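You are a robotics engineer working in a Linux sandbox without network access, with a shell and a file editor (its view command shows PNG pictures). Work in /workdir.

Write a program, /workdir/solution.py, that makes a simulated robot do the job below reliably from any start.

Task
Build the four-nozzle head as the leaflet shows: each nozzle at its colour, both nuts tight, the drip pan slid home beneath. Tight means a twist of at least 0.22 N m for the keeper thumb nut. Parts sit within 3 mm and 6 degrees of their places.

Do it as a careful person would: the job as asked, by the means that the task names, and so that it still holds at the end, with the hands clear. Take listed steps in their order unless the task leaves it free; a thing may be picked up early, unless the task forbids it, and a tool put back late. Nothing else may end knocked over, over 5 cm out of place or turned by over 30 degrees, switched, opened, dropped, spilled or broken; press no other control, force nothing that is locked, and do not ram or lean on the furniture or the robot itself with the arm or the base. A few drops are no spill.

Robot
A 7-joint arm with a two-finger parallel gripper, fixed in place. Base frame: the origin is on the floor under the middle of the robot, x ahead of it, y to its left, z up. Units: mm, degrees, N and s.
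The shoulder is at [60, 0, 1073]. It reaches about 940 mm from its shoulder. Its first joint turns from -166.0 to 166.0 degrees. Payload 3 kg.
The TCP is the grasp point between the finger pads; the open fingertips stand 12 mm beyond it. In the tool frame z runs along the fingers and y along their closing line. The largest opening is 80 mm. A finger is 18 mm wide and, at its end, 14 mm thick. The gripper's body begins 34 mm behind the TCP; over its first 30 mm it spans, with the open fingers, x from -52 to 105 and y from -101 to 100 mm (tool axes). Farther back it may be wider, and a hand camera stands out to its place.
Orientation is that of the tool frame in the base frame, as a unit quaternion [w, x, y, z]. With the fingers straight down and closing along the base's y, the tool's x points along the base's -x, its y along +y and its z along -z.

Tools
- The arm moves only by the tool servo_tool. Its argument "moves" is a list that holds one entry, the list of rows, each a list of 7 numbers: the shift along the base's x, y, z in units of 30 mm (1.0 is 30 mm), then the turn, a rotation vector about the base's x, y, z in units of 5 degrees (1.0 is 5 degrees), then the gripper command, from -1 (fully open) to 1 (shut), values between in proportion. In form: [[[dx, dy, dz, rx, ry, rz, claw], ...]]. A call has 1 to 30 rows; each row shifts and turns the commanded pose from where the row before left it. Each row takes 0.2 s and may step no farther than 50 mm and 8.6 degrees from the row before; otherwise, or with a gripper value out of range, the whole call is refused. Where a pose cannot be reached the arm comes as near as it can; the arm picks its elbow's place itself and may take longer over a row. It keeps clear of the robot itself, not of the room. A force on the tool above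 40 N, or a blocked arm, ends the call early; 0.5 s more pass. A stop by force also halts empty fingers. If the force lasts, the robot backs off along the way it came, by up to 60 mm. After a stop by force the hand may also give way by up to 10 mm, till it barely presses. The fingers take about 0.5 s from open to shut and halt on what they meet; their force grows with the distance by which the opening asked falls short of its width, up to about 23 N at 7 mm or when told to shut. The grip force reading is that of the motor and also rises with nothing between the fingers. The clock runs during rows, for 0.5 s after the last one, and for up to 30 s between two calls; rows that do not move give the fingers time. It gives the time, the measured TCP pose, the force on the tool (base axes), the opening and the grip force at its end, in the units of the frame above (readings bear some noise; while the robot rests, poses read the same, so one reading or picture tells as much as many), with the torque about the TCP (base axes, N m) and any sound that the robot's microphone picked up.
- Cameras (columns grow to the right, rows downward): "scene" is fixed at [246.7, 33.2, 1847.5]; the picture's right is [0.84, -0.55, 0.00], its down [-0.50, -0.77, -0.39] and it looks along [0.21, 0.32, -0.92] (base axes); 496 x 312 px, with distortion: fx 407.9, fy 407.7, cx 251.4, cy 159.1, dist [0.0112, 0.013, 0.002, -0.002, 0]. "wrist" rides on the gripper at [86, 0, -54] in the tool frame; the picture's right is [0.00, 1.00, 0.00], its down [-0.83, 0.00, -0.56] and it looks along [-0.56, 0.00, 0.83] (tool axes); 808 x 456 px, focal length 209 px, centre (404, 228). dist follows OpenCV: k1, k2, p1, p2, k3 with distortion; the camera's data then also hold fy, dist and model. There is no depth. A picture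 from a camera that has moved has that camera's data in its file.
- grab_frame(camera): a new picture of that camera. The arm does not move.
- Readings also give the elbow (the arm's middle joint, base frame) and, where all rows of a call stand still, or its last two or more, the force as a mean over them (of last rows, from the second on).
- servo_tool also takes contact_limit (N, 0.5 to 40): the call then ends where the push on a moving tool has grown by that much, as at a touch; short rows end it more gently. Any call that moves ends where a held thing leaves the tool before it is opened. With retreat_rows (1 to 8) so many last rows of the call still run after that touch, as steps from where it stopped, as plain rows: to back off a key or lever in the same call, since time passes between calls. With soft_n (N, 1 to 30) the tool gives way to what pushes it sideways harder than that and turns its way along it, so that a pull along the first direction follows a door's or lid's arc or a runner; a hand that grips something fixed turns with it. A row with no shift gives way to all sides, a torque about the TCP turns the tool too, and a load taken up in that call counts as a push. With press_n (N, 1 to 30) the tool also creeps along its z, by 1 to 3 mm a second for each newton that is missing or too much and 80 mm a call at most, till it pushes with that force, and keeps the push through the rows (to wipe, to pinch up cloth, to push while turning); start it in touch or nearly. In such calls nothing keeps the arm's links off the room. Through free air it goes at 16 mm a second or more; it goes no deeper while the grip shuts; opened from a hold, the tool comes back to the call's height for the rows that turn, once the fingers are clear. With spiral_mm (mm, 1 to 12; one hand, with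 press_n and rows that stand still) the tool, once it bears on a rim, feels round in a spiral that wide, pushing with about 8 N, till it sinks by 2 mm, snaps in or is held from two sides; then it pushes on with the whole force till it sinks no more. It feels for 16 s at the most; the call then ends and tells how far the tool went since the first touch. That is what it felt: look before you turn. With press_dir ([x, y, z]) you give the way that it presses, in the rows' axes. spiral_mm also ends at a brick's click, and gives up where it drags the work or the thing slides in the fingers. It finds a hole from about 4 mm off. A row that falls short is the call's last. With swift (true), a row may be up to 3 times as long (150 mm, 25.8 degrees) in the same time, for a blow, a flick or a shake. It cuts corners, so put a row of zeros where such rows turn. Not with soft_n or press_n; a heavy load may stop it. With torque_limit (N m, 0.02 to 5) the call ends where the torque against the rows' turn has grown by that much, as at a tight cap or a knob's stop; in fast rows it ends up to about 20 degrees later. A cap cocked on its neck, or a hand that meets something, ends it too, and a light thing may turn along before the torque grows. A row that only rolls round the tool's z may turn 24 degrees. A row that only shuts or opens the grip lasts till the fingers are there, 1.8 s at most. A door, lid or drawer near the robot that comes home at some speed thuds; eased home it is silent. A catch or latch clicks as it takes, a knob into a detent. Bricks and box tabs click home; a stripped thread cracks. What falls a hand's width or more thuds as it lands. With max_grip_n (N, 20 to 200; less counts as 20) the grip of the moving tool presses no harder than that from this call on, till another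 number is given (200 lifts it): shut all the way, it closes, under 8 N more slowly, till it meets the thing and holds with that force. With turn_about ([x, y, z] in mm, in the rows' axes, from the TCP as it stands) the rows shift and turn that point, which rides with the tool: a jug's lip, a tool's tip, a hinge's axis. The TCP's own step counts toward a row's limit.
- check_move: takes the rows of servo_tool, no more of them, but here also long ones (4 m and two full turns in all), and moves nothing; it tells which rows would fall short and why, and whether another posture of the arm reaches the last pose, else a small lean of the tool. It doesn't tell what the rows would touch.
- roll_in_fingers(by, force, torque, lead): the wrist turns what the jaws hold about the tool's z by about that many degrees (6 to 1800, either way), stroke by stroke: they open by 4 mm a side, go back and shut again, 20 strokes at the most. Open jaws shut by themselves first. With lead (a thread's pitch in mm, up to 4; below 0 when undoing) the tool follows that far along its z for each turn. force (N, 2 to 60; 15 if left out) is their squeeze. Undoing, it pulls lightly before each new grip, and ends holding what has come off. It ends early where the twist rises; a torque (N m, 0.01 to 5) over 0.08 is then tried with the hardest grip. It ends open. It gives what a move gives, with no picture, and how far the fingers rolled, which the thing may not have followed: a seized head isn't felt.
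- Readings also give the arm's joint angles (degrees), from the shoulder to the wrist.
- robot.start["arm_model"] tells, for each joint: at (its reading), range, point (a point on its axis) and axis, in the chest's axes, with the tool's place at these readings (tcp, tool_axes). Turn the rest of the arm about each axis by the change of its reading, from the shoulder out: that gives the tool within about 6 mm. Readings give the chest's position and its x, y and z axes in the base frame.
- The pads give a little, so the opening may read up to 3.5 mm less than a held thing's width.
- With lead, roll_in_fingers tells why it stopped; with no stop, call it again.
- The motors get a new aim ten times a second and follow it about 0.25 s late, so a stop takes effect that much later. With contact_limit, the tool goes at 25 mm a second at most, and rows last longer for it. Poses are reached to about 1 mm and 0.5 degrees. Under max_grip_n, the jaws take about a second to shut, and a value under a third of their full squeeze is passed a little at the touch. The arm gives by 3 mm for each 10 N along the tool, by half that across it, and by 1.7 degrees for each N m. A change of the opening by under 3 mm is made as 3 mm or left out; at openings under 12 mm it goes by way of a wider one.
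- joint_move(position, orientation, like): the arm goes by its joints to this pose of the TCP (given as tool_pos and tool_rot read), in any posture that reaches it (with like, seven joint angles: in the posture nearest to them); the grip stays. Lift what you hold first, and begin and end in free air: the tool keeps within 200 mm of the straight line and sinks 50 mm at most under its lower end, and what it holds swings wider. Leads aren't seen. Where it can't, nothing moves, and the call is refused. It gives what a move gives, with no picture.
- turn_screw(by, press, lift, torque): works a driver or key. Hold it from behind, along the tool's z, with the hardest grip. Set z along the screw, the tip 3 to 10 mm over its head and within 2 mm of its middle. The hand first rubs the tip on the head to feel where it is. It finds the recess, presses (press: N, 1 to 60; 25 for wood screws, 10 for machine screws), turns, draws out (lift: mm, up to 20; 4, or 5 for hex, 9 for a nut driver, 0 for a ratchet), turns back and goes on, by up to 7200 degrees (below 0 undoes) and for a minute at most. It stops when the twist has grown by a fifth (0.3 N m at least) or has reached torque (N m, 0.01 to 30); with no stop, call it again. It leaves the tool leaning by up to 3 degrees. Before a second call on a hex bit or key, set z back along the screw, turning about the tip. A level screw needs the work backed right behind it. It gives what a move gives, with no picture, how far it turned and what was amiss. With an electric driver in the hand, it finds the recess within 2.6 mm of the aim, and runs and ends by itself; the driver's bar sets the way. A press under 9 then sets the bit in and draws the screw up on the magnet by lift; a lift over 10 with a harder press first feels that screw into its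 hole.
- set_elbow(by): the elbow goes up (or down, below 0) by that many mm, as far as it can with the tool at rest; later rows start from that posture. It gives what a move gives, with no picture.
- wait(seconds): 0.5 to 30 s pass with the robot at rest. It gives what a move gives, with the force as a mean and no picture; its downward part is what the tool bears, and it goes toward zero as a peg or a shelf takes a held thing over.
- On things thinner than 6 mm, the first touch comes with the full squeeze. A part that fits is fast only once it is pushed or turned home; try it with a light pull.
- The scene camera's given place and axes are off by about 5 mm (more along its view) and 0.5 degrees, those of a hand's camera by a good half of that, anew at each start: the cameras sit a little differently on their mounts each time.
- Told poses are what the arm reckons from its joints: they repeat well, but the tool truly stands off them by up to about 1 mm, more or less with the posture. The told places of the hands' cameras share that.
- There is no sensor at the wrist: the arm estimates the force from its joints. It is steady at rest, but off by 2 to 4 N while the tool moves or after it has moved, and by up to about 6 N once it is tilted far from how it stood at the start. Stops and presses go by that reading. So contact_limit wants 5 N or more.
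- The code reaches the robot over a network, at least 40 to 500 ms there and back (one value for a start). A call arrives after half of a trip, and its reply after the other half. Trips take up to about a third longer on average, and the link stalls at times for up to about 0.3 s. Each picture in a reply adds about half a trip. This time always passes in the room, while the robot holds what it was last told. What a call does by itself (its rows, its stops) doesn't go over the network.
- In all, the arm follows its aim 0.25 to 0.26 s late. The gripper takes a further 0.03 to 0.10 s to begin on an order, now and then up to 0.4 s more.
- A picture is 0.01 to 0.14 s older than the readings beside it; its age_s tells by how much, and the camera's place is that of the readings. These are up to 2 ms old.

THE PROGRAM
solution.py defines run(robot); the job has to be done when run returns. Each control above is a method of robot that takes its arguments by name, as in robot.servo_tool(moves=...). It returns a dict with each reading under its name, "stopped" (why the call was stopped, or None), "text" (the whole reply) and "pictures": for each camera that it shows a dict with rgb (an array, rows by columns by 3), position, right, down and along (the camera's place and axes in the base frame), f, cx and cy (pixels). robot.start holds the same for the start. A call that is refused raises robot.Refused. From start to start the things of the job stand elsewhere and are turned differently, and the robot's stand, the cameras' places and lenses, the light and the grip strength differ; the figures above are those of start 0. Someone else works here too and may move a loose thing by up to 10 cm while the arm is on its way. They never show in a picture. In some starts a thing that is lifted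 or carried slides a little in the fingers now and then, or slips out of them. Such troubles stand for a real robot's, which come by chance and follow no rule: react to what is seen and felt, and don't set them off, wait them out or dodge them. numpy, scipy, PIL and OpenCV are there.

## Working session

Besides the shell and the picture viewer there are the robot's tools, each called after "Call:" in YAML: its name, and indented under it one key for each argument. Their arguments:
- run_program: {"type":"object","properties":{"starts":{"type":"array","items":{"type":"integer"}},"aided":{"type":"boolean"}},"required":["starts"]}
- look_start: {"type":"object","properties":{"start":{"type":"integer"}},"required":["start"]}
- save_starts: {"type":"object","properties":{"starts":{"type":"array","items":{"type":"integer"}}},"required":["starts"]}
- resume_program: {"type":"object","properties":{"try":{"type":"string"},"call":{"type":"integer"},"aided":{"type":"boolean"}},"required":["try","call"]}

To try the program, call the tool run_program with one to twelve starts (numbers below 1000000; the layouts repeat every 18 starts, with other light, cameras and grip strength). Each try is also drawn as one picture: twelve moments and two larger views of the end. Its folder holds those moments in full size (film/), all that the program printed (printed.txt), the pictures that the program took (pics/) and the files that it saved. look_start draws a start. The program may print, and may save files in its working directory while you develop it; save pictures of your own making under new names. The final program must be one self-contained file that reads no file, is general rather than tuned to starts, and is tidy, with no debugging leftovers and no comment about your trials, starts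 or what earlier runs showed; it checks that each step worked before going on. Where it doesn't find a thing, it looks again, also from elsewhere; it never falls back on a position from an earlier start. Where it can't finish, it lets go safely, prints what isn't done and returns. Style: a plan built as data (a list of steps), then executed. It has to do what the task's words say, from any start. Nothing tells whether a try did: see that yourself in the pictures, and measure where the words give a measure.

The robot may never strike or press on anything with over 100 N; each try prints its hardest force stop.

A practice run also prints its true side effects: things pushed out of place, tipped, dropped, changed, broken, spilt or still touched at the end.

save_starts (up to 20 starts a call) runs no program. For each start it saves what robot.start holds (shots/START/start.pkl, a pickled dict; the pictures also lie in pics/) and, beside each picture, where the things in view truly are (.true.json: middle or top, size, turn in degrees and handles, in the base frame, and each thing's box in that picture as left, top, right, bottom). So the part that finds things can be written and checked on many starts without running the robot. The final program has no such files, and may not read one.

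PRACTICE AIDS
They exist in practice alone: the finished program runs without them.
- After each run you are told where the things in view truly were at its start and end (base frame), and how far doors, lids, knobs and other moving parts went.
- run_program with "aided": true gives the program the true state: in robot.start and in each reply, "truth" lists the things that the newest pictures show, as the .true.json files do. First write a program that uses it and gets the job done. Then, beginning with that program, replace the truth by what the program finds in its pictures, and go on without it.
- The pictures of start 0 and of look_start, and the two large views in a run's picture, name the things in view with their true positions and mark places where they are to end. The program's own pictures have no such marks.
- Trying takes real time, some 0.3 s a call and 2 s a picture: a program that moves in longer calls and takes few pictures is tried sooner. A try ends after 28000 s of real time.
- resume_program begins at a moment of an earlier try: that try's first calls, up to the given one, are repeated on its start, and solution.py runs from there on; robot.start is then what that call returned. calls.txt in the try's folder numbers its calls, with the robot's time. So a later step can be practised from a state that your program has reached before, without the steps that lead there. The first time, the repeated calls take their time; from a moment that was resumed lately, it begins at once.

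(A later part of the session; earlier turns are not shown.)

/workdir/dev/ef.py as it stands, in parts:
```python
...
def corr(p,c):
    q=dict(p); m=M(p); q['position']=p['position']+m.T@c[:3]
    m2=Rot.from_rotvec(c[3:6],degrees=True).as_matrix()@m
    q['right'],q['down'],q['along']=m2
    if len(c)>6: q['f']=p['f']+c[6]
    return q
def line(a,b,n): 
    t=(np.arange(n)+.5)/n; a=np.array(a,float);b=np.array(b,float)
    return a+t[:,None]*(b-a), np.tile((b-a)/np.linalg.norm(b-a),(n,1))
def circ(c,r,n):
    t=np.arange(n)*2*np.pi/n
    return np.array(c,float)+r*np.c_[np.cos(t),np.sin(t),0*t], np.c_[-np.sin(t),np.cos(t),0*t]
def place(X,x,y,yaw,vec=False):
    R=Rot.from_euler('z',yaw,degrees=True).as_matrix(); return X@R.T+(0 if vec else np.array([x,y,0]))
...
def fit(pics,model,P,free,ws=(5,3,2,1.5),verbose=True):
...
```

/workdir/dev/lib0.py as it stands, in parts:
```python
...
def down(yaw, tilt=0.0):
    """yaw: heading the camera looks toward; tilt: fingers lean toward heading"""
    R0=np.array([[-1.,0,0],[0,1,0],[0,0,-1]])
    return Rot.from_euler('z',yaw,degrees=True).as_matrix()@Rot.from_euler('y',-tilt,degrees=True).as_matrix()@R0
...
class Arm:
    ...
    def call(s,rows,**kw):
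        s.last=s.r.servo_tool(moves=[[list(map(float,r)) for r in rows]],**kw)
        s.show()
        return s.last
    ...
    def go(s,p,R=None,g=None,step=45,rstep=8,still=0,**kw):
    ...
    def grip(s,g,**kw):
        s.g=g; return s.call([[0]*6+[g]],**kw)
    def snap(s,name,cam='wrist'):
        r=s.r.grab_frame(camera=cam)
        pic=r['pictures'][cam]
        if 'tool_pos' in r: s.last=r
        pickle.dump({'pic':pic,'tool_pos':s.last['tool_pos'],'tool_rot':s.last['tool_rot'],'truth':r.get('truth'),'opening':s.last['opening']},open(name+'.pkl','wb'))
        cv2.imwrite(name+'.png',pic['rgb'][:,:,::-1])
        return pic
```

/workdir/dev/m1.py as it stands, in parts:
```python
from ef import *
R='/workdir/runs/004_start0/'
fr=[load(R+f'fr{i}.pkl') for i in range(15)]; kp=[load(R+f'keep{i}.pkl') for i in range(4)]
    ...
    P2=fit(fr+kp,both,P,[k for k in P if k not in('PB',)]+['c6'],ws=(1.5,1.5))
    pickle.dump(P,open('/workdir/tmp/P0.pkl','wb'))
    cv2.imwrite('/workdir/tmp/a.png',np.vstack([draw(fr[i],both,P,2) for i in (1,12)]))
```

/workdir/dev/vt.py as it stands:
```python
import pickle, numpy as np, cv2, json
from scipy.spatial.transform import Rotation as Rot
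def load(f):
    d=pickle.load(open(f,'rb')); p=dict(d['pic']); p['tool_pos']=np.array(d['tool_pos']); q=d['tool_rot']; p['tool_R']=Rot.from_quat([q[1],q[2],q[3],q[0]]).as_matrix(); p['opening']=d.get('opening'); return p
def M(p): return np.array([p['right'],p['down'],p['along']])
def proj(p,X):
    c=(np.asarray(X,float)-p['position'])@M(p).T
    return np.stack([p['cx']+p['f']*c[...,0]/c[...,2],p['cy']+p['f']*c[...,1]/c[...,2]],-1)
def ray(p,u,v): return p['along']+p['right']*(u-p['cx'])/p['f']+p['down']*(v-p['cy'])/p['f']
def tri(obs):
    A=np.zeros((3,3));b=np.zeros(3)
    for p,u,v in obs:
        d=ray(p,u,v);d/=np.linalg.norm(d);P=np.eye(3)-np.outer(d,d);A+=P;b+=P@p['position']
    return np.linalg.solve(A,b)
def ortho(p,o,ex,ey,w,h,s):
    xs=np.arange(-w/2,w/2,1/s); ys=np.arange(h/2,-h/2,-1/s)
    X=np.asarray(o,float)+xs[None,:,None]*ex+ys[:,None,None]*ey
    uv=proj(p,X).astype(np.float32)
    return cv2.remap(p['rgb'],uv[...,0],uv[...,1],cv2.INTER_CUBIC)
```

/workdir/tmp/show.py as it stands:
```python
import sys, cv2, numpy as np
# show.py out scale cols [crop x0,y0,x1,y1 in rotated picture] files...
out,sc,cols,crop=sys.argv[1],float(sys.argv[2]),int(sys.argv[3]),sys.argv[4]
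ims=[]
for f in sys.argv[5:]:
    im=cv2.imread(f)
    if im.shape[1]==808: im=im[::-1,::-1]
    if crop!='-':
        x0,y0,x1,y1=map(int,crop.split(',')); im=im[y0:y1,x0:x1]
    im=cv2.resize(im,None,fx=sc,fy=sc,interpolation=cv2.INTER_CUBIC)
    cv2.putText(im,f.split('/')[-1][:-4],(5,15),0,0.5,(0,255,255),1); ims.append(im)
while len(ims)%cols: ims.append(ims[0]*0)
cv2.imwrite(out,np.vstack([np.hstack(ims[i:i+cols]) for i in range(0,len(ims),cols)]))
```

View /workdir/tmp/a.png

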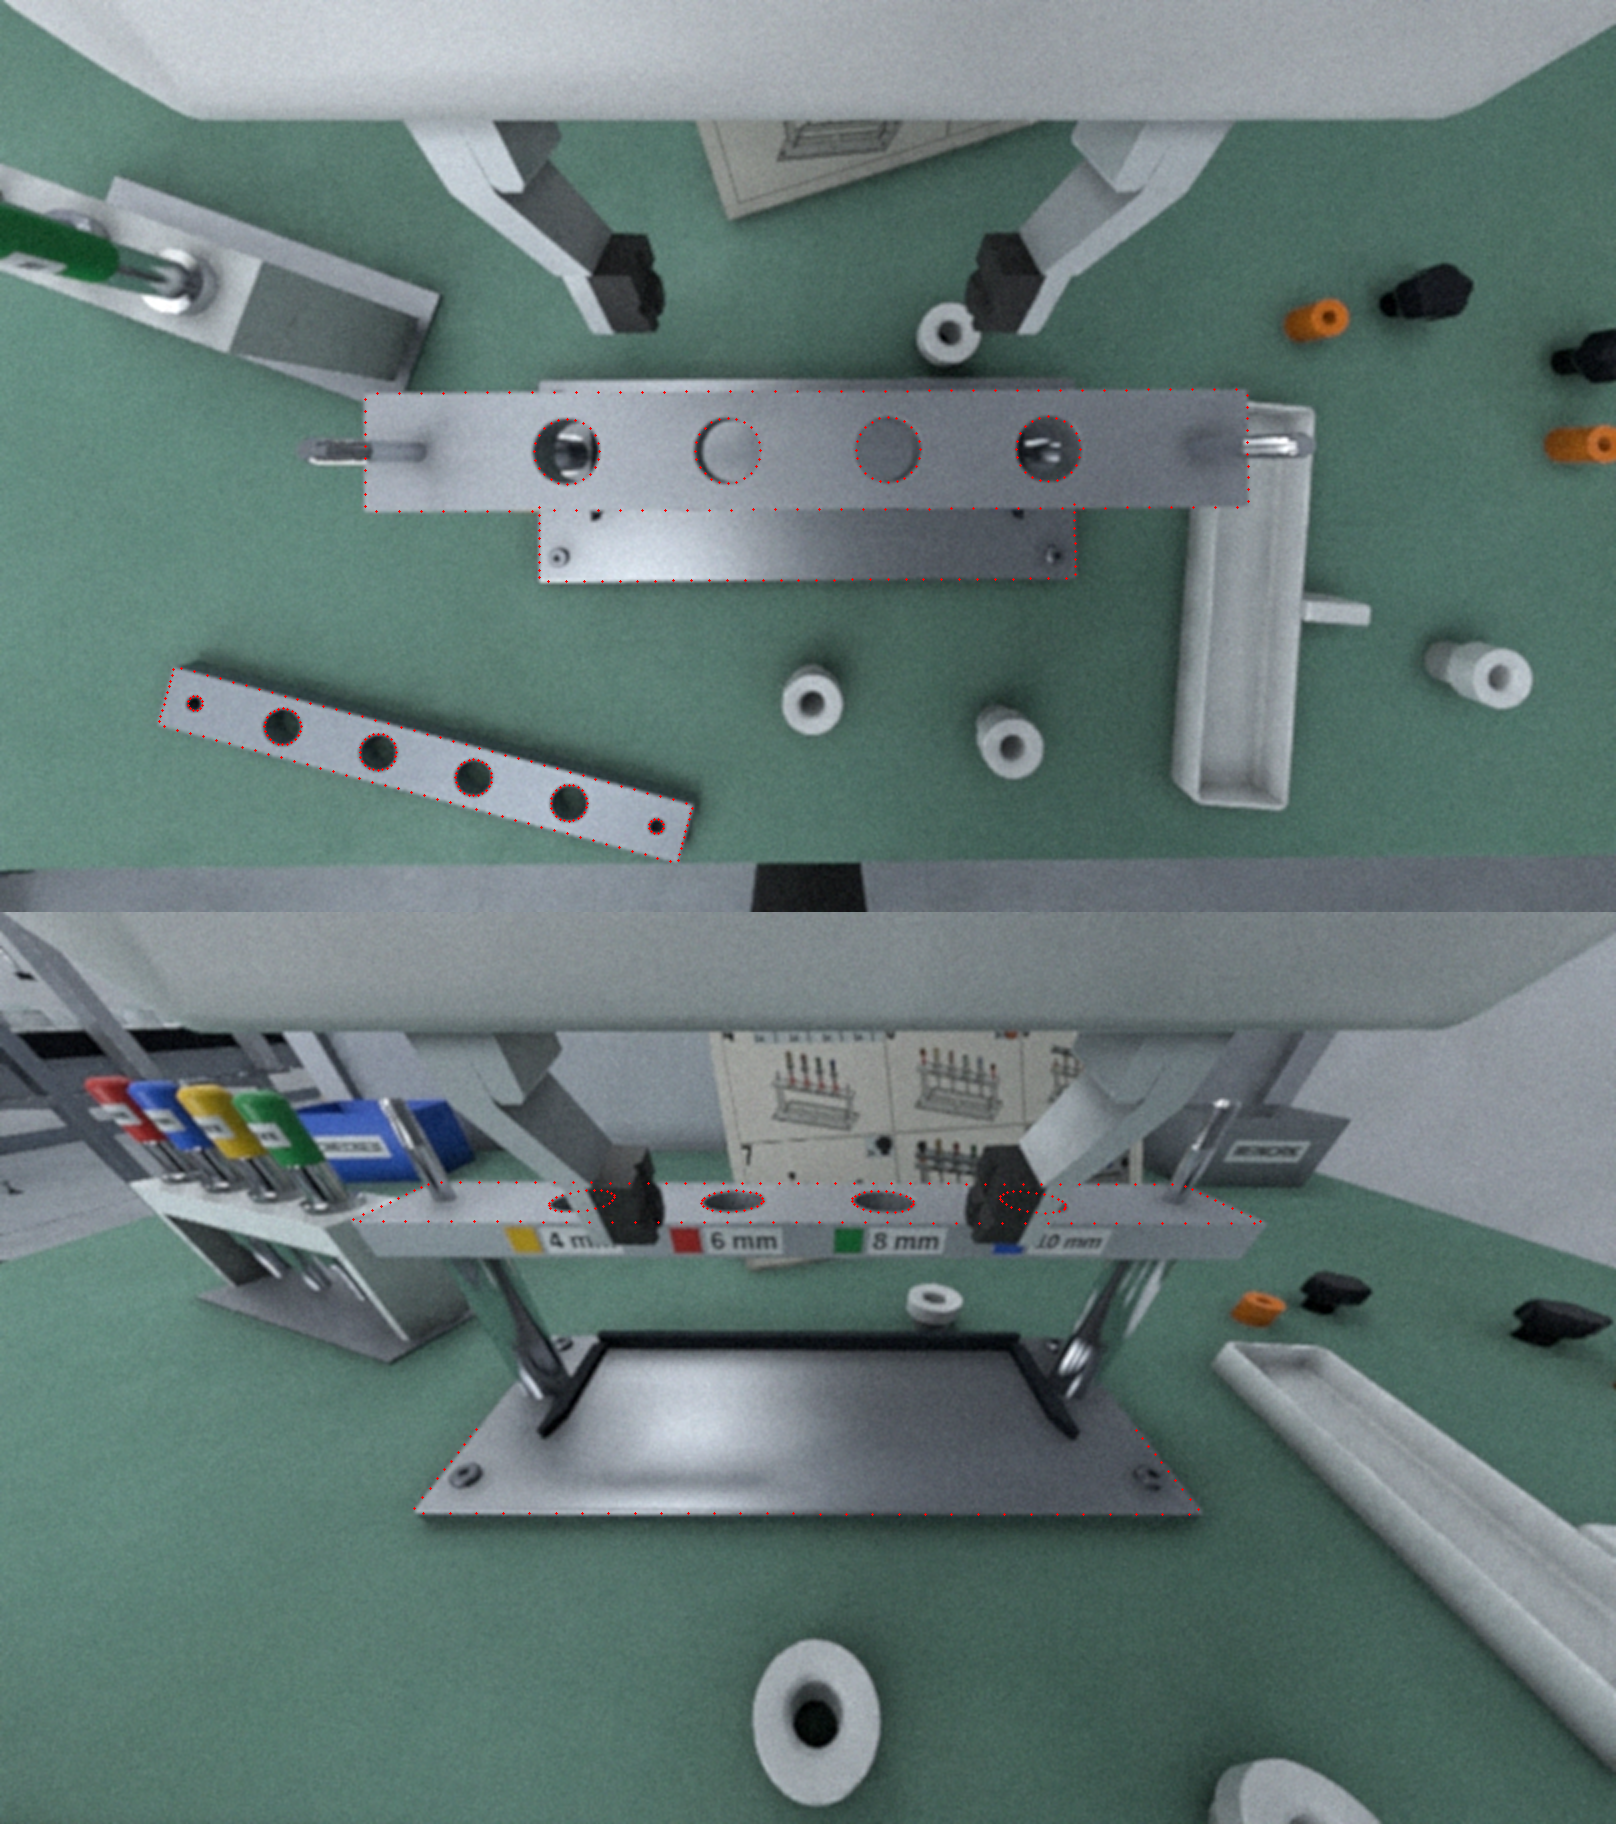

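```bash
cd /workdir/dev; cat > m2.py <<'E'
from ef import *
R='/workdir/runs/004_start0/'
P0=pickle.load(open('/workdir/tmp/P0.pkl','rb')); C={k:P0[k] for k in P0 if k[0]=='c'}
c=np.array([C['c%d'%i] for i in range(6)])
def L(n): return load(R+n+'.pkl')
def cat(E): return np.vstack([e[0] for e in E]),np.vstack([e[1] for e in E]),np.concatenate([e[2] if len(e)>2 else np.ones(len(e[0]),bool) for e in E])
def near(cn,r,q,n=32,lim=.3):
    X,T=circ(cn,r,n); d=q['position'][:2]-np.array(cn[:2]); D=np.linalg.norm(d); return X,T,((X[:,:2]-cn[:2])@d/r/D>lim)&(D>40)
def sides(cn,r,z0,z1,q,n=6):
    d=q['position'][:2]-np.array(cn[:2]); a=np.arctan2(d[1],d[0]); b=np.arccos(min(1,r/np.linalg.norm(d))); out=[]
    for s in (-1,1):
        x,y=cn[0]+r*np.cos(a+s*b),cn[1]+r*np.sin(a+s*b); out.append((*line([x,y,z0],[x,y,z1],n),np.full(n,np.linalg.norm(d)>60)))
    return out
def bush(P,q):
    x,y=P['x'],P['y']; st=abs(q['along'][2])<.75
    a=near([x,y,P['z0']],P['rb'],q,lim=.5)
    return cat([circ([x,y,P['z']],P['R'],40),circ([x,y,P['z']],P['r'],20),near([x,y,P['z']-P['h']],P['R'],q),(a[0],a[1],a[2]&st)])
fit([L(f'bush{i}') for i in range(5)],bush,dict(C,x=429,y=262,z=763,R=17,r=7,h=10,rb=12,z0=740),'x y z R r h rb'.split(),ws=(3,2,1.5))
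def sp(P,q):
    x,y=P['x'],P['y']; return cat([circ([x,y,P['z']],P['R'],40),circ([x,y,P['z']],P['r'],20),near([x,y,P['z']-P['h']],P['R'],q)])
fit([L(f'nut{i}') for i in range(1,5)],sp,dict(C,x=810,y=128,z=755,R=11,r=4.3,h=15),'x y z R r h'.split(),ws=(3,2,1.5))
def pan(P,q):
    l,w,z,h=P['L']/2,P['W']/2,P['z'],P['hw']/2
    E=[line([-l+5,-w,z],[-10,-w,z],20),line([l-5,-w,z],[10,-w,z],20),line([-l+5,w,z],[l-5,w,z],40),line([-l,-w+5,z],[-l,w-5,z],10),line([l,-w+5,z],[l,w-5,z],10)]
    z=P['hz'];E+=[line([-h,-w-3,z],[-h,-P['hl']+2,z],10),line([h,-w-3,z],[h,-P['hl']+2,z],10),line([-h+2,-P['hl'],z],[h-2,-P['hl'],z],4)]
    X,T,v=cat(E); return place(X,P['x'],P['y'],P['yaw']),place(T,0,0,P['yaw'],True),v
fit([L(f'pan{i}') for i in range(5)],pan,dict(C,x=602-18*np.sin(np.radians(40)),y=200+18*np.cos(np.radians(40)),yaw=40,L=240,W=56,z=760,hz=761,hw=12,hl=64),'x y yaw L W z hz hw hl'.split(),ws=(4,3,2,1.5))
# ortho views
def grid(im,w,h,s,x0,y0,st=10):
    im=np.ascontiguousarray(im[:,:,::-1]); im=np.clip(im*1.4,0,255).astype(np.uint8)
    for x in range(int(np.ceil((x0-w/2)/st))*st,int(x0+w/2),st):
        u=int((x-x0+w/2)*s); cv2.line(im,(u,0),(u,8),(0,255,255),1); cv2.putText(im,str(x),(u-8,20),0,.35,(0,255,255),1)
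        for y in range(int(np.ceil((y0-h/2)/st))*st,int(y0+h/2),st): cv2.circle(im,(u,int((y0+h/2-y)*s)),1,(0,0,255),-1)
    for y in range(int(np.ceil((y0-h/2)/st))*st,int(y0+h/2),st): cv2.putText(im,str(y),(0,int((y0+h/2-y)*s)+4),0,.35,(0,255,255),1)
    return im
a=np.radians(P0['yaw']); ex=np.array([np.cos(a),np.sin(a),0]); ey=np.array([-np.sin(a),np.cos(a),0]); ez=np.array([0,0,1.]); O=np.array([P0['x'],P0['y'],0])
s=5
A=grid(ortho(corr(L('fr14'),c),O+ex*130+ez*748,ex,ey,100,130,s),100,130,s,130,0)
B=grid(ortho(corr(L('fr4'),c),O+ex*130+ez*756,ex,ey,100,130,s),100,130,s,130,0)
D=grid(ortho(corr(L('fr14'),c),O+ex*130+ez*756,ex,ey,100,130,s),100,130,s,130,0)
E=grid(ortho(corr(L('fr14'),c),O+ex*130+ez*860,ex,ez,100,130,s),100,130,s,130,860)
F=grid(ortho(corr(L('fr13'),c),O-ex*80-ey*22+ez*860,ex,ez,100,130,s),100,130,s,-80,860)
a=np.radians(-65); e2=np.array([np.cos(a),np.sin(a),0])
G=grid(ortho(corr(L('noz2'),c),np.array([294.5,782,815]),e2,ez,100,130,s),100,130,s,0,815)
cv2.imwrite('/workdir/tmp/a.png',np.vstack([np.hstack([A,B,D]),np.hstack([E,F,G])]))
E
python3 m2.py
```

```text
{'x': 428.56, 'y': 261.29, 'z': 763.21, 'R': 17.09, 'r': 7.64, 'h': 9.65, 'rb': 11.4}
[(40, 0.37), (60, 0.16), (70, 0.33), (65, 0.34), (60, 0.18)]
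{'x': 809.42, 'y': 127.33, 'z': 754.5, 'R': 11.15, 'r': 4.19, 'h': 13.89}
[(70, 0.21), (68, 0.17), (72, 0.17), (73, 0.26)]
{'x': 589.14, 'y': 213.31, 'yaw': 40.18, 'L': 239.5, 'W': 56.1, 'z': 757.04, 'hz': 760.74, 'hw': 12.37, 'hl': 63.67}
[(124, 0.22), (124, 0.2), (122, 0.15), (124, 0.14), (105, 0.28)]
```

View /workdir/tmp/a.png

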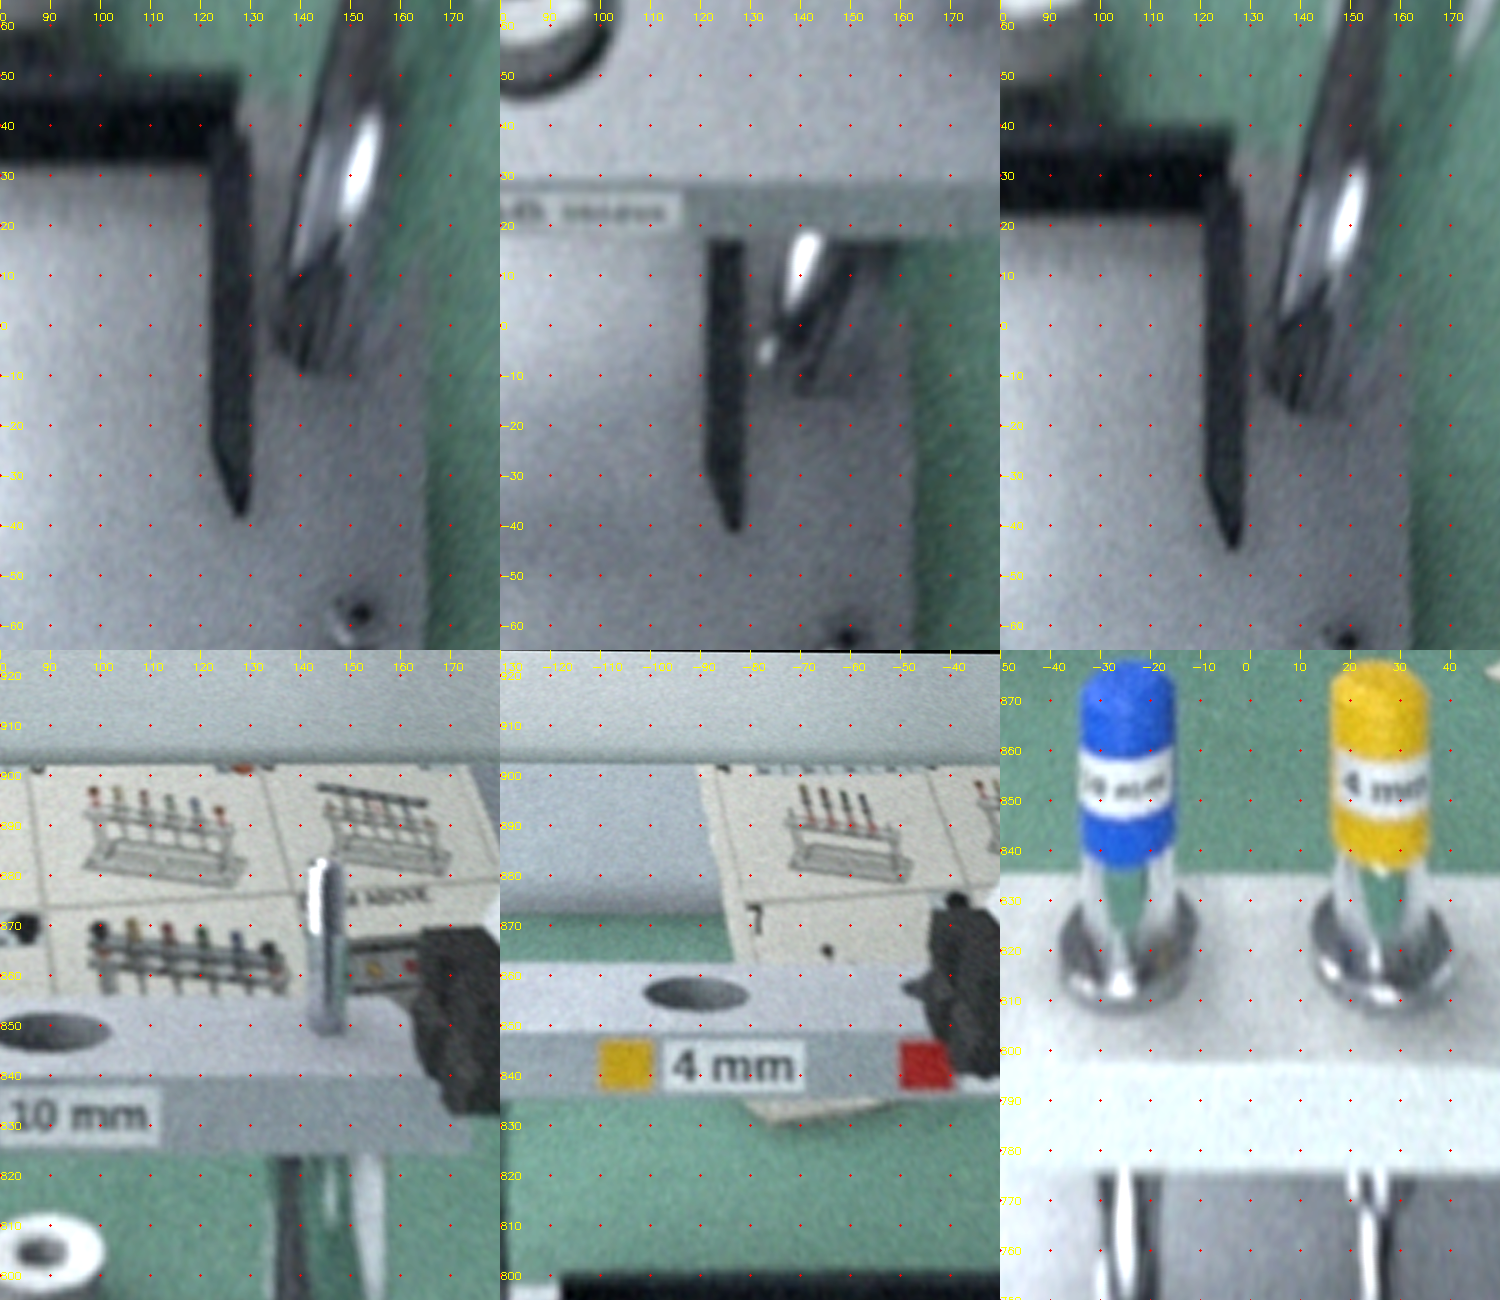

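```bash
cd /workdir; cat > dev/e3.py <<'E'
def G(mm): return 1-mm/40
def run(robot):
    a=Arm(robot)
    z=np.array([0,0,1.]); O=np.array([466.12,465.99,0]); an=np.radians(-45.02); ex=np.array([np.cos(an),np.sin(an),0]); ey=np.cross(z,ex)
    def F(x,y,h): return O+ex*x+ey*y+z*h
    def fine(p,R):
        for i in range(3):
            a.go(p,R,still=1); e=a.p-p; print('     err',e.round(2),Rot.from_matrix(a.R@R.T).as_rotvec(degrees=True).round(2))
            if np.abs(e).max()<.15: break
    def touch(d,lim=6,step=2):
        d=np.array(d,float); n=int(np.ceil(np.linalg.norm(d)/step)); return a.call([[*(d/n/30),0,0,0,a.g]]*n,contact_limit=lim)
    print('settling'); a.go([400,350,1000],down(45))
    for i in range(3): a.call([[0]*6+[-1]])
    for d in (.2,.2,.2,-.2,-.2,.5,-.5,1): a.call([[d/30,0,0,0,0,0,-1]])
    print('pan'); b=np.radians(40.18); py=np.array([-np.sin(b),np.cos(b),0]); hp=np.array([589.14,213.31,0])-py*52
    R=down(130.18,10)
    a.go(hp+z*850,R,g=G(40)); a.snap('p0'); fine(hp+z*790,R); fine(hp+z*756,R); a.snap('p1')
    a.grip(1); a.snap('p2'); a.go(hp+z*800,R,step=10); a.snap('p3'); a.snap('p3s','scene')
    a.go(hp+z*900,R,step=25)
    R=down(45,10); a.go(F(0,-150,900),R,step=25,rstep=5); a.go(F(0,-115,800),R,step=25); a.snap('p4')
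    fine(F(0,-95,790),R); a.snap('p5'); touch([0,0,-35]); a.snap('p6'); print(((a.p-O)@np.array([ex,ey,z]).T).round(1))
    a.go(a.p+z*1,R); touch(ey*55,8); print(((a.p-O)@np.array([ex,ey,z]).T).round(1)); a.snap('p7'); a.snap('p7s','scene')
    a.grip(G(30)); a.go(a.p-ey*30+z*20,R,step=10); a.go(a.p-ey*30+z*120,R); a.snap('p8')
    print('bush'); R=down(45); p=np.array([428.56,261.29,0])
    a.go(p+z*850,R,g=G(55)); fine(p+z*790,R); fine(p+z*759,R); a.snap('b1'); a.grip(1); a.snap('b2')
    a.go(p+z*900,R,step=25); a.snap('b3'); a.go(F(-90,0,900),R,step=25); fine(F(-90,0,885),R); a.snap('b4'); fine(F(-90,0,873),R); a.snap('b5')
    touch([0,0,-22],8,1); a.snap('b6'); a.grip(G(50)); a.go(F(-90,0,930),R); a.snap('b7')
E
cat dev/lib0.py dev/e3.py > solution.py
```

```text
(no output)
```

Call:
run_program:
  starts: [0]
  aided: true

```text
start 0: the program ran to its end; ended at 68 s after 70 calls; force stops 0; side effects: none; picture: runs/005_start0/film.png
truly, at the start (base frame, mm): drip pan middle [602.0, 200.0, 751.0], turned 40.0 degrees; guide bush middle [658.0, 88.0, 752.0], turned -140.0 degrees; yellow trial nozzle middle [305.0, 759.0, 812.0], turned -65.0 degrees; guide bush middle [366.0, 363.0, 752.0], turned 90.0 degrees; red trial nozzle middle [263.0, 850.0, 812.0], turned -65.0 degrees; guide bush middle [429.0, 262.0, 752.0], turned -101.0 degrees; green trial nozzle middle [326.0, 714.0, 812.0], turned -65.0 degrees; guide bush middle [575.0, 457.0, 752.0], turned -26.0 degrees; blue trial nozzle middle [284.0, 805.0, 812.0], turned -65.0 degrees; keeper bar middle [169.0, 498.0, 745.0], turned -60.0 degrees; orange spacer middle [747.0, 300.0, 748.0], turned -65.0 degrees; orange spacer middle [810.0, 128.0, 748.0], turned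 -105.0 degrees; keeper thumb nut middle [798.0, 268.0, 752.0], turned -14.0 degrees; keeper thumb nut middle [849.0, 163.0, 752.0], turned -136.0 degrees
truly, at the end (base frame, mm): drip pan middle [445.0, 446.0, 761.0], turned -45.0 degrees; guide bush middle [658.0, 88.0, 752.0], turned -140.0 degrees; yellow trial nozzle middle [305.0, 759.0, 812.0], turned -65.0 degrees; guide bush middle [366.0, 363.0, 752.0], turned 90.0 degrees; red trial nozzle middle [263.0, 850.0, 812.0], turned -65.0 degrees; guide bush middle [402.0, 529.0, 857.0], turned -99.0 degrees; green trial nozzle middle [326.0, 714.0, 812.0], turned -65.0 degrees; guide bush middle [575.0, 457.0, 752.0], turned -26.0 degrees; blue trial nozzle middle [284.0, 805.0, 812.0], turned -65.0 degrees; keeper bar middle [169.0, 498.0, 745.0], turned -60.0 degrees; orange spacer middle [747.0, 300.0, 748.0], turned -65.0 degrees; orange spacer middle [810.0, 128.0, 748.0], turned -105.0 degrees; keeper thumb nut middle [798.0, 268.0, 752.0], turned -14.0 degrees; keeper thumb nut middle [849.0, 163.0, 752.0], turned -136.0 degrees; nozzle caddy middle [295.0, 782.0, 780.0], turned -65.0 degrees; leaflet middle [767.0, 594.0, 873.0], turned -27.0 degrees
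0, 380.1, 909.4] F [-0.9, -1.0, 0.7] T [-0.09, 0.11, -0.14] o 29.6 0.1 []
bush
   45.9 [427.9, 260.2, 850.4] F [-0.9, -0.3, 0.8] T [-0.04, 0.03, 0.1] o 54.7 0.0 []
   47.0 [429.1, 261.7, 789.8] F [0.4, -0.2, 0.7] T [-0.09, 0.0, 0.01] o 54.7 0.1 []
     err [ 0.54  0.41 -0.2 ] [-0.41  0.08 -0.08]
   48.0 [429.0, 261.6, 789.9] F [0.2, -1.0, 1.5] T [0.01, 0.01, -0.03] o 54.7 0.1 []
     err [ 0.44  0.31 -0.1 ] [ 0.09 -0.21 -0.08]
   49.0 [428.0, 261.3, 790.1] F [0.7, 1.1, 0.5] T [-0.14, 0.08, 0.02] o 54.7 0.0 []
     err [-0.56  0.01  0.1 ] [0.42 0.18 0.39]
   49.9 [428.6, 261.0, 759.4] F [-0.5, 0.0, 0.9] T [-0.12, -0.03, 0.03] o 54.7 0.1 []
     err [ 0.04 -0.29  0.4 ] [-0.41  0.08 -0.08]
   50.9 [429.1, 261.7, 759.4] F [0.6, 0.4, 2.7] T [-0.12, 0.05, 0.01] o 54.7 0.1 []
     err [0.54 0.41 0.4 ] [ 0.09 -0.21 -0.08]
   51.8 [428.5, 260.9, 758.1] F [0.0, -0.7, 2.2] T [0.06, 0.04, -0.02] o 54.7 0.0 []
     err [-0.06 -0.39 -0.9 ] [ 0.09 -0.21 -0.08]
   52.9 [428.2, 261.4, 758.4] F [1.5, -1.9, 0.9] T [0.14, 0.15, 0.01] o 33.1 22.9 ['mean force: [0.46, -1.28, 2.05]']
   54.7 [429.1, 260.3, 900.9] F [-0.6, 0.2, 0.0] T [-0.15, -0.04, -0.16] o 33.1 23.3 []
   57.7 [402.7, 531.0, 899.1] F [-0.2, 0.0, 1.5] T [0.0, -0.05, 0.11] o 33.1 23.0 []
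   58.7 [402.5, 528.9, 885.5] F [-1.9, 0.8, 1.5] T [-0.28, -0.21, 0.13] o 33.1 23.0 []
     err [-0.   -0.75  0.5 ] [-0.15  0.06  0.18]
   59.6 [402.0, 530.3, 884.2] F [0.1, 1.1, 1.1] T [-0.31, -0.02, 0.1] o 33.1 23.1 []
     err [-0.5   0.65 -0.8 ] [-0.15  0.06  0.18]
   60.6 [403.2, 529.7, 885.2] F [-0.4, 1.3, 0.6] T [-0.35, 0.01, -0.01] o 33.1 22.5 []
     err [0.7  0.05 0.2 ] [ 0.3  -0.12 -0.33]
   61.6 [402.5, 529.3, 872.8] F [0.9, 0.5, 2.1] T [-0.18, 0.11, -0.08] o 33.1 22.3 []
     err [-0.   -0.35 -0.2 ] [-0.19  0.17  0.18]
   62.6 [401.5, 529.8, 873.0] F [0.1, 0.1, -0.2] T [-0.16, 0.06, -0.08] o 33.1 23.3 []
     err [-1.    0.15  0.  ] [ 0.19 -0.17  0.18]
   63.5 [403.1, 530.1, 873.1] F [0.5, 0.9, 0.6] T [-0.24, 0.1, -0.07] o 33.1 22.7 []
     err [0.6  0.45 0.1 ] [-0.26  0.02 -0.33]
   66.3 [403.3, 530.0, 867.2] F [-1.4, 1.0, 1.7] T [-0.23, -0.11, -0.08] o 33.1 22.9 ["stopped in row 10: the force on the tool changed by as much as was asked; the commanded pose now lies on the row's line, as far along as the tool got"]
   67.3 [403.3, 530.0, 867.2] F [-0.7, 1.3, 1.3] T [-0.22, -0.11, -0.07] o 49.8 0.1 ['mean force: [-0.95, 1.22, 1.39]']
   68.3 [402.3, 528.9, 930.0] F [-0.4, 0.9, 0.6] T [-0.24, -0.1, 0.05] o 49.8 0.1 []
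```

```bash
cd /workdir; R=runs/005_start0; head -62 $R/printed.txt | cut -c1-200; python3 tmp/show.py tmp/a.png 1.5 3 204,30,604,300 $R/p{1,2,3,5,6,7,8}.png $R/b{1,3,4,6,7}.png
```

```text
settling
   2.1 [399.9, 349.7, 1000.1] F [-1.5, 1.4, 0.3] T [-0.38, -0.13, -0.01] o 80.2 0.0 []
   2.9 [400.0, 349.5, 999.8] F [-1.6, 0.5, 0.5] T [-0.27, -0.14, 0.02] o 80.2 0.0 ['mean force: [-1.5, 0.69, 0.21]']
   3.6 [399.9, 349.6, 999.8] F [-1.3, 0.4, 0.3] T [-0.24, -0.1, 0.02] o 80.2 0.1 ['mean force: [-1.41, 0.5, 0.3]']
   4.4 [399.9, 349.6, 999.8] F [-1.5, 0.5, 0.2] T [-0.25, -0.14, 0.03] o 80.2 0.0 ['mean force: [-1.43, 0.49, 0.29]']
   5.2 [399.9, 349.6, 999.8] F [-1.5, 0.4, 0.1] T [-0.24, -0.13, 0.03] o 80.2 0.0 []
   5.9 [399.9, 349.6, 999.8] F [-1.7, 0.6, 0.2] T [-0.26, -0.16, 0.04] o 80.2 0.1 []
   6.7 [399.9, 349.6, 999.8] F [-1.4, 0.4, 0.3] T [-0.24, -0.13, 0.02] o 80.2 0.0 []
   7.4 [399.9, 349.6, 999.8] F [-1.4, 0.5, 0.4] T [-0.25, -0.12, 0.05] o 80.2 0.2 []
   8.2 [399.9, 349.6, 999.8] F [-1.6, 0.5, 0.3] T [-0.27, -0.14, 0.03] o 80.2 0.1 []
   8.9 [399.9, 349.6, 999.8] F [-1.5, 0.4, 0.4] T [-0.26, -0.14, 0.03] o 80.2 0.0 []
   9.7 [399.9, 349.6, 999.8] F [-1.3, 0.5, 0.3] T [-0.26, -0.12, 0.03] o 80.2 0.0 []
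   10.4 [401.3, 350.0, 999.7] F [-1.3, -0.4, 0.7] T [-0.14, -0.08, 0.09] o 80.2 0.1 []
pan
   13.2 [622.3, 174.0, 850.0] F [-0.4, 1.3, 0.7] T [-0.27, -0.03, -0.07] o 39.9 0.1 []
   14.4 [622.1, 173.9, 790.4] F [-0.7, 1.4, 2.5] T [-0.23, 0.01, -0.05] o 39.9 0.1 []
     err [-0.59  0.32  0.4 ] [-0.13 -0.06 -0.17]
   15.4 [623.4, 173.2, 790.1] F [-0.1, -0.2, 0.9] T [-0.1, 0.08, -0.1] o 39.9 0.1 []
     err [ 0.71 -0.38  0.1 ] [-0.13 -0.06 -0.17]
   16.3 [622.3, 173.9, 790.3] F [0.6, -0.7, 0.7] T [-0.01, 0.04, -0.1] o 39.9 0.1 []
     err [-0.39  0.32  0.3 ] [0.14 0.18 0.19]
   17.3 [622.3, 172.9, 755.8] F [0.4, 0.0, 1.6] T [-0.02, 0.15, 0.01] o 39.9 0.0 []
     err [-0.39 -0.68 -0.2 ] [0.03 0.23 0.2 ]
   18.2 [622.6, 174.0, 755.7] F [-0.2, 1.1, 1.5] T [-0.19, 0.05, -0.03] o 39.9 0.1 []
     err [-0.09  0.42 -0.3 ] [-0.24 -0.25 -0.43]
   19.2 [623.4, 173.5, 755.9] F [-0.3, 0.3, 0.5] T [-0.13, 0.06, -0.01] o 39.9 0.0 []
     err [ 0.71 -0.08 -0.1 ] [0.13 0.18 0.09]
   20.2 [623.4, 173.4, 755.7] F [-0.4, 0.1, 0.2] T [-0.07, 0.01, -0.05] o 11.8 23.1 ['mean force: [-0.36, 0.14, 0.42]']
   21.9 [622.5, 173.1, 800.2] F [-1.0, 0.6, 0.2] T [-0.21, 0.08, -0.06] o 11.8 22.9 []
   23.4 [622.6, 173.5, 899.6] F [0.1, 0.2, -1.0] T [-0.03, 0.05, -0.04] o 11.8 23.4 []
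   27.6 [359.8, 361.5, 899.8] F [-1.5, 0.4, -0.6] T [-0.16, 0.03, -0.14] o 11.8 23.1 []
   29.1 [385.0, 384.5, 799.8] F [-0.1, 0.0, 0.6] T [-0.22, 0.04, 0.06] o 11.8 23.3 []
   30.2 [398.7, 398.1, 789.9] F [-1.6, -0.5, 1.7] T [-0.16, 0.02, 0.07] o 11.8 22.8 []
     err [-0.22 -0.74 -0.1 ] [ 0.03 -0.17 -0.02]
   31.1 [399.1, 398.7, 790.7] F [-1.2, -0.4, 2.1] T [-0.24, -0.01, 0.05] o 11.8 23.1 []
     err [ 0.18 -0.14  0.7 ] [ 0.03 -0.17 -0.02]
   32.1 [398.5, 399.2, 789.7] F [-0.8, -1.2, 0.1] T [-0.05, 0.02, 0.12] o 11.8 23.5 []
     err [-0.42  0.36 -0.3 ] [-0.12 -0.11 -0.02]
   35.5 [398.7, 400.4, 769.4] F [-0.6, 0.2, 1.9] T [0.05, 0.28, -0.02] o 11.8 22.7 ["stopped in row 14: the force on the tool changed by as much as was asked; the commanded pose now lies on the row's 
[ -1.3 -94.1 769.4]
   36.4 [398.7, 399.8, 770.6] F [1.1, 1.3, 2.4] T [-0.04, 0.33, -0.12] o 11.8 22.7 []
   40.7 [421.2, 421.8, 769.4] F [0.2, -1.4, -1.2] T [-0.12, 0.06, 0.03] o 11.8 23.0 ["stopped in row 19: the force on the tool changed by as much as was asked; the commanded pose now lies on the row's
[-5.000e-01 -6.300e+01  7.694e+02]
   41.8 [421.2, 421.8, 769.5] F [0.1, -0.4, 0.2] T [-0.1, -0.01, 0.11] o 29.6 0.0 ['mean force: [-0.02, -0.95, -0.25]']
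   43.1 [399.8, 401.0, 789.5] F [-0.5, 2.0, -0.2] T [-0.33, 0.04, 0.09] o 29.6 0.0 []
   44.3 [379.0, 380.1, 909.4] F [-0.9, -1.0, 0.7] T [-0.09, 0.11, -0.14] o 29.6 0.1 []
bush
   45.9 [427.9, 260.2, 850.4] F [-0.9, -0.3, 0.8] T [-0.04, 0.03, 0.1] o 54.7 0.0 []
   47.0 [429.1, 261.7, 789.8] F [0.4, -0.2, 0.7] T [-0.09, 0.0, 0.01] o 54.7 0.1 []
     err [ 0.54  0.41 -0.2 ] [-0.41  0.08 -0.08]
   48.0 [429.0, 261.6, 789.9] F [0.2, -1.0, 1.5] T [0.01, 0.01, -0.03] o 54.7 0.1 []
     err [ 0.44  0.31 -0.1 ] [ 0.09 -0.21 -0.08]
   49.0 [428.0, 261.3, 790.1] F [0.7, 1.1, 0.5] T [-0.14, 0.08, 0.02] o 54.7 0.0 []
     err [-0.56  0.01  0.1 ] [0.42 0.18 0.39]
   49.9 [428.6, 261.0, 759.4] F [-0.5, 0.0, 0.9] T [-0.12, -0.03, 0.03] o 54.7 0.1 []
     err [ 0.04 -0.29  0.4 ] [-0.41  0.08 -0.08]
   50.9 [429.1, 261.7, 759.4] F [0.6, 0.4, 2.7] T [-0.12, 0.05, 0.01] o 54.7 0.1 []
     err [0.54 0.41 0.4 ] [ 0.09 -0.21 -0.08]
   51.8 [428.5, 260.9, 758.1] F [0.0, -0.7, 2.2] T [0.06, 0.04, -0.02] o 54.7 0.0 []
     err [-0.06 -0.39 -0.9 ] [ 0.09 -0.21 -0.08]
   52.9 [428.2, 261.4, 758.4] F [1.5, -1.9, 0.9] T [0.14, 0.15, 0.01] o 33.1 22.9 ['mean force: [0.46, -1.28, 2.05]']
   54.7 [429.1, 260.3, 900.9] F [-0.6, 0.2, 0.0] T [-0.15, -0.04, -0.16] o 33.1 23.3 []
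```

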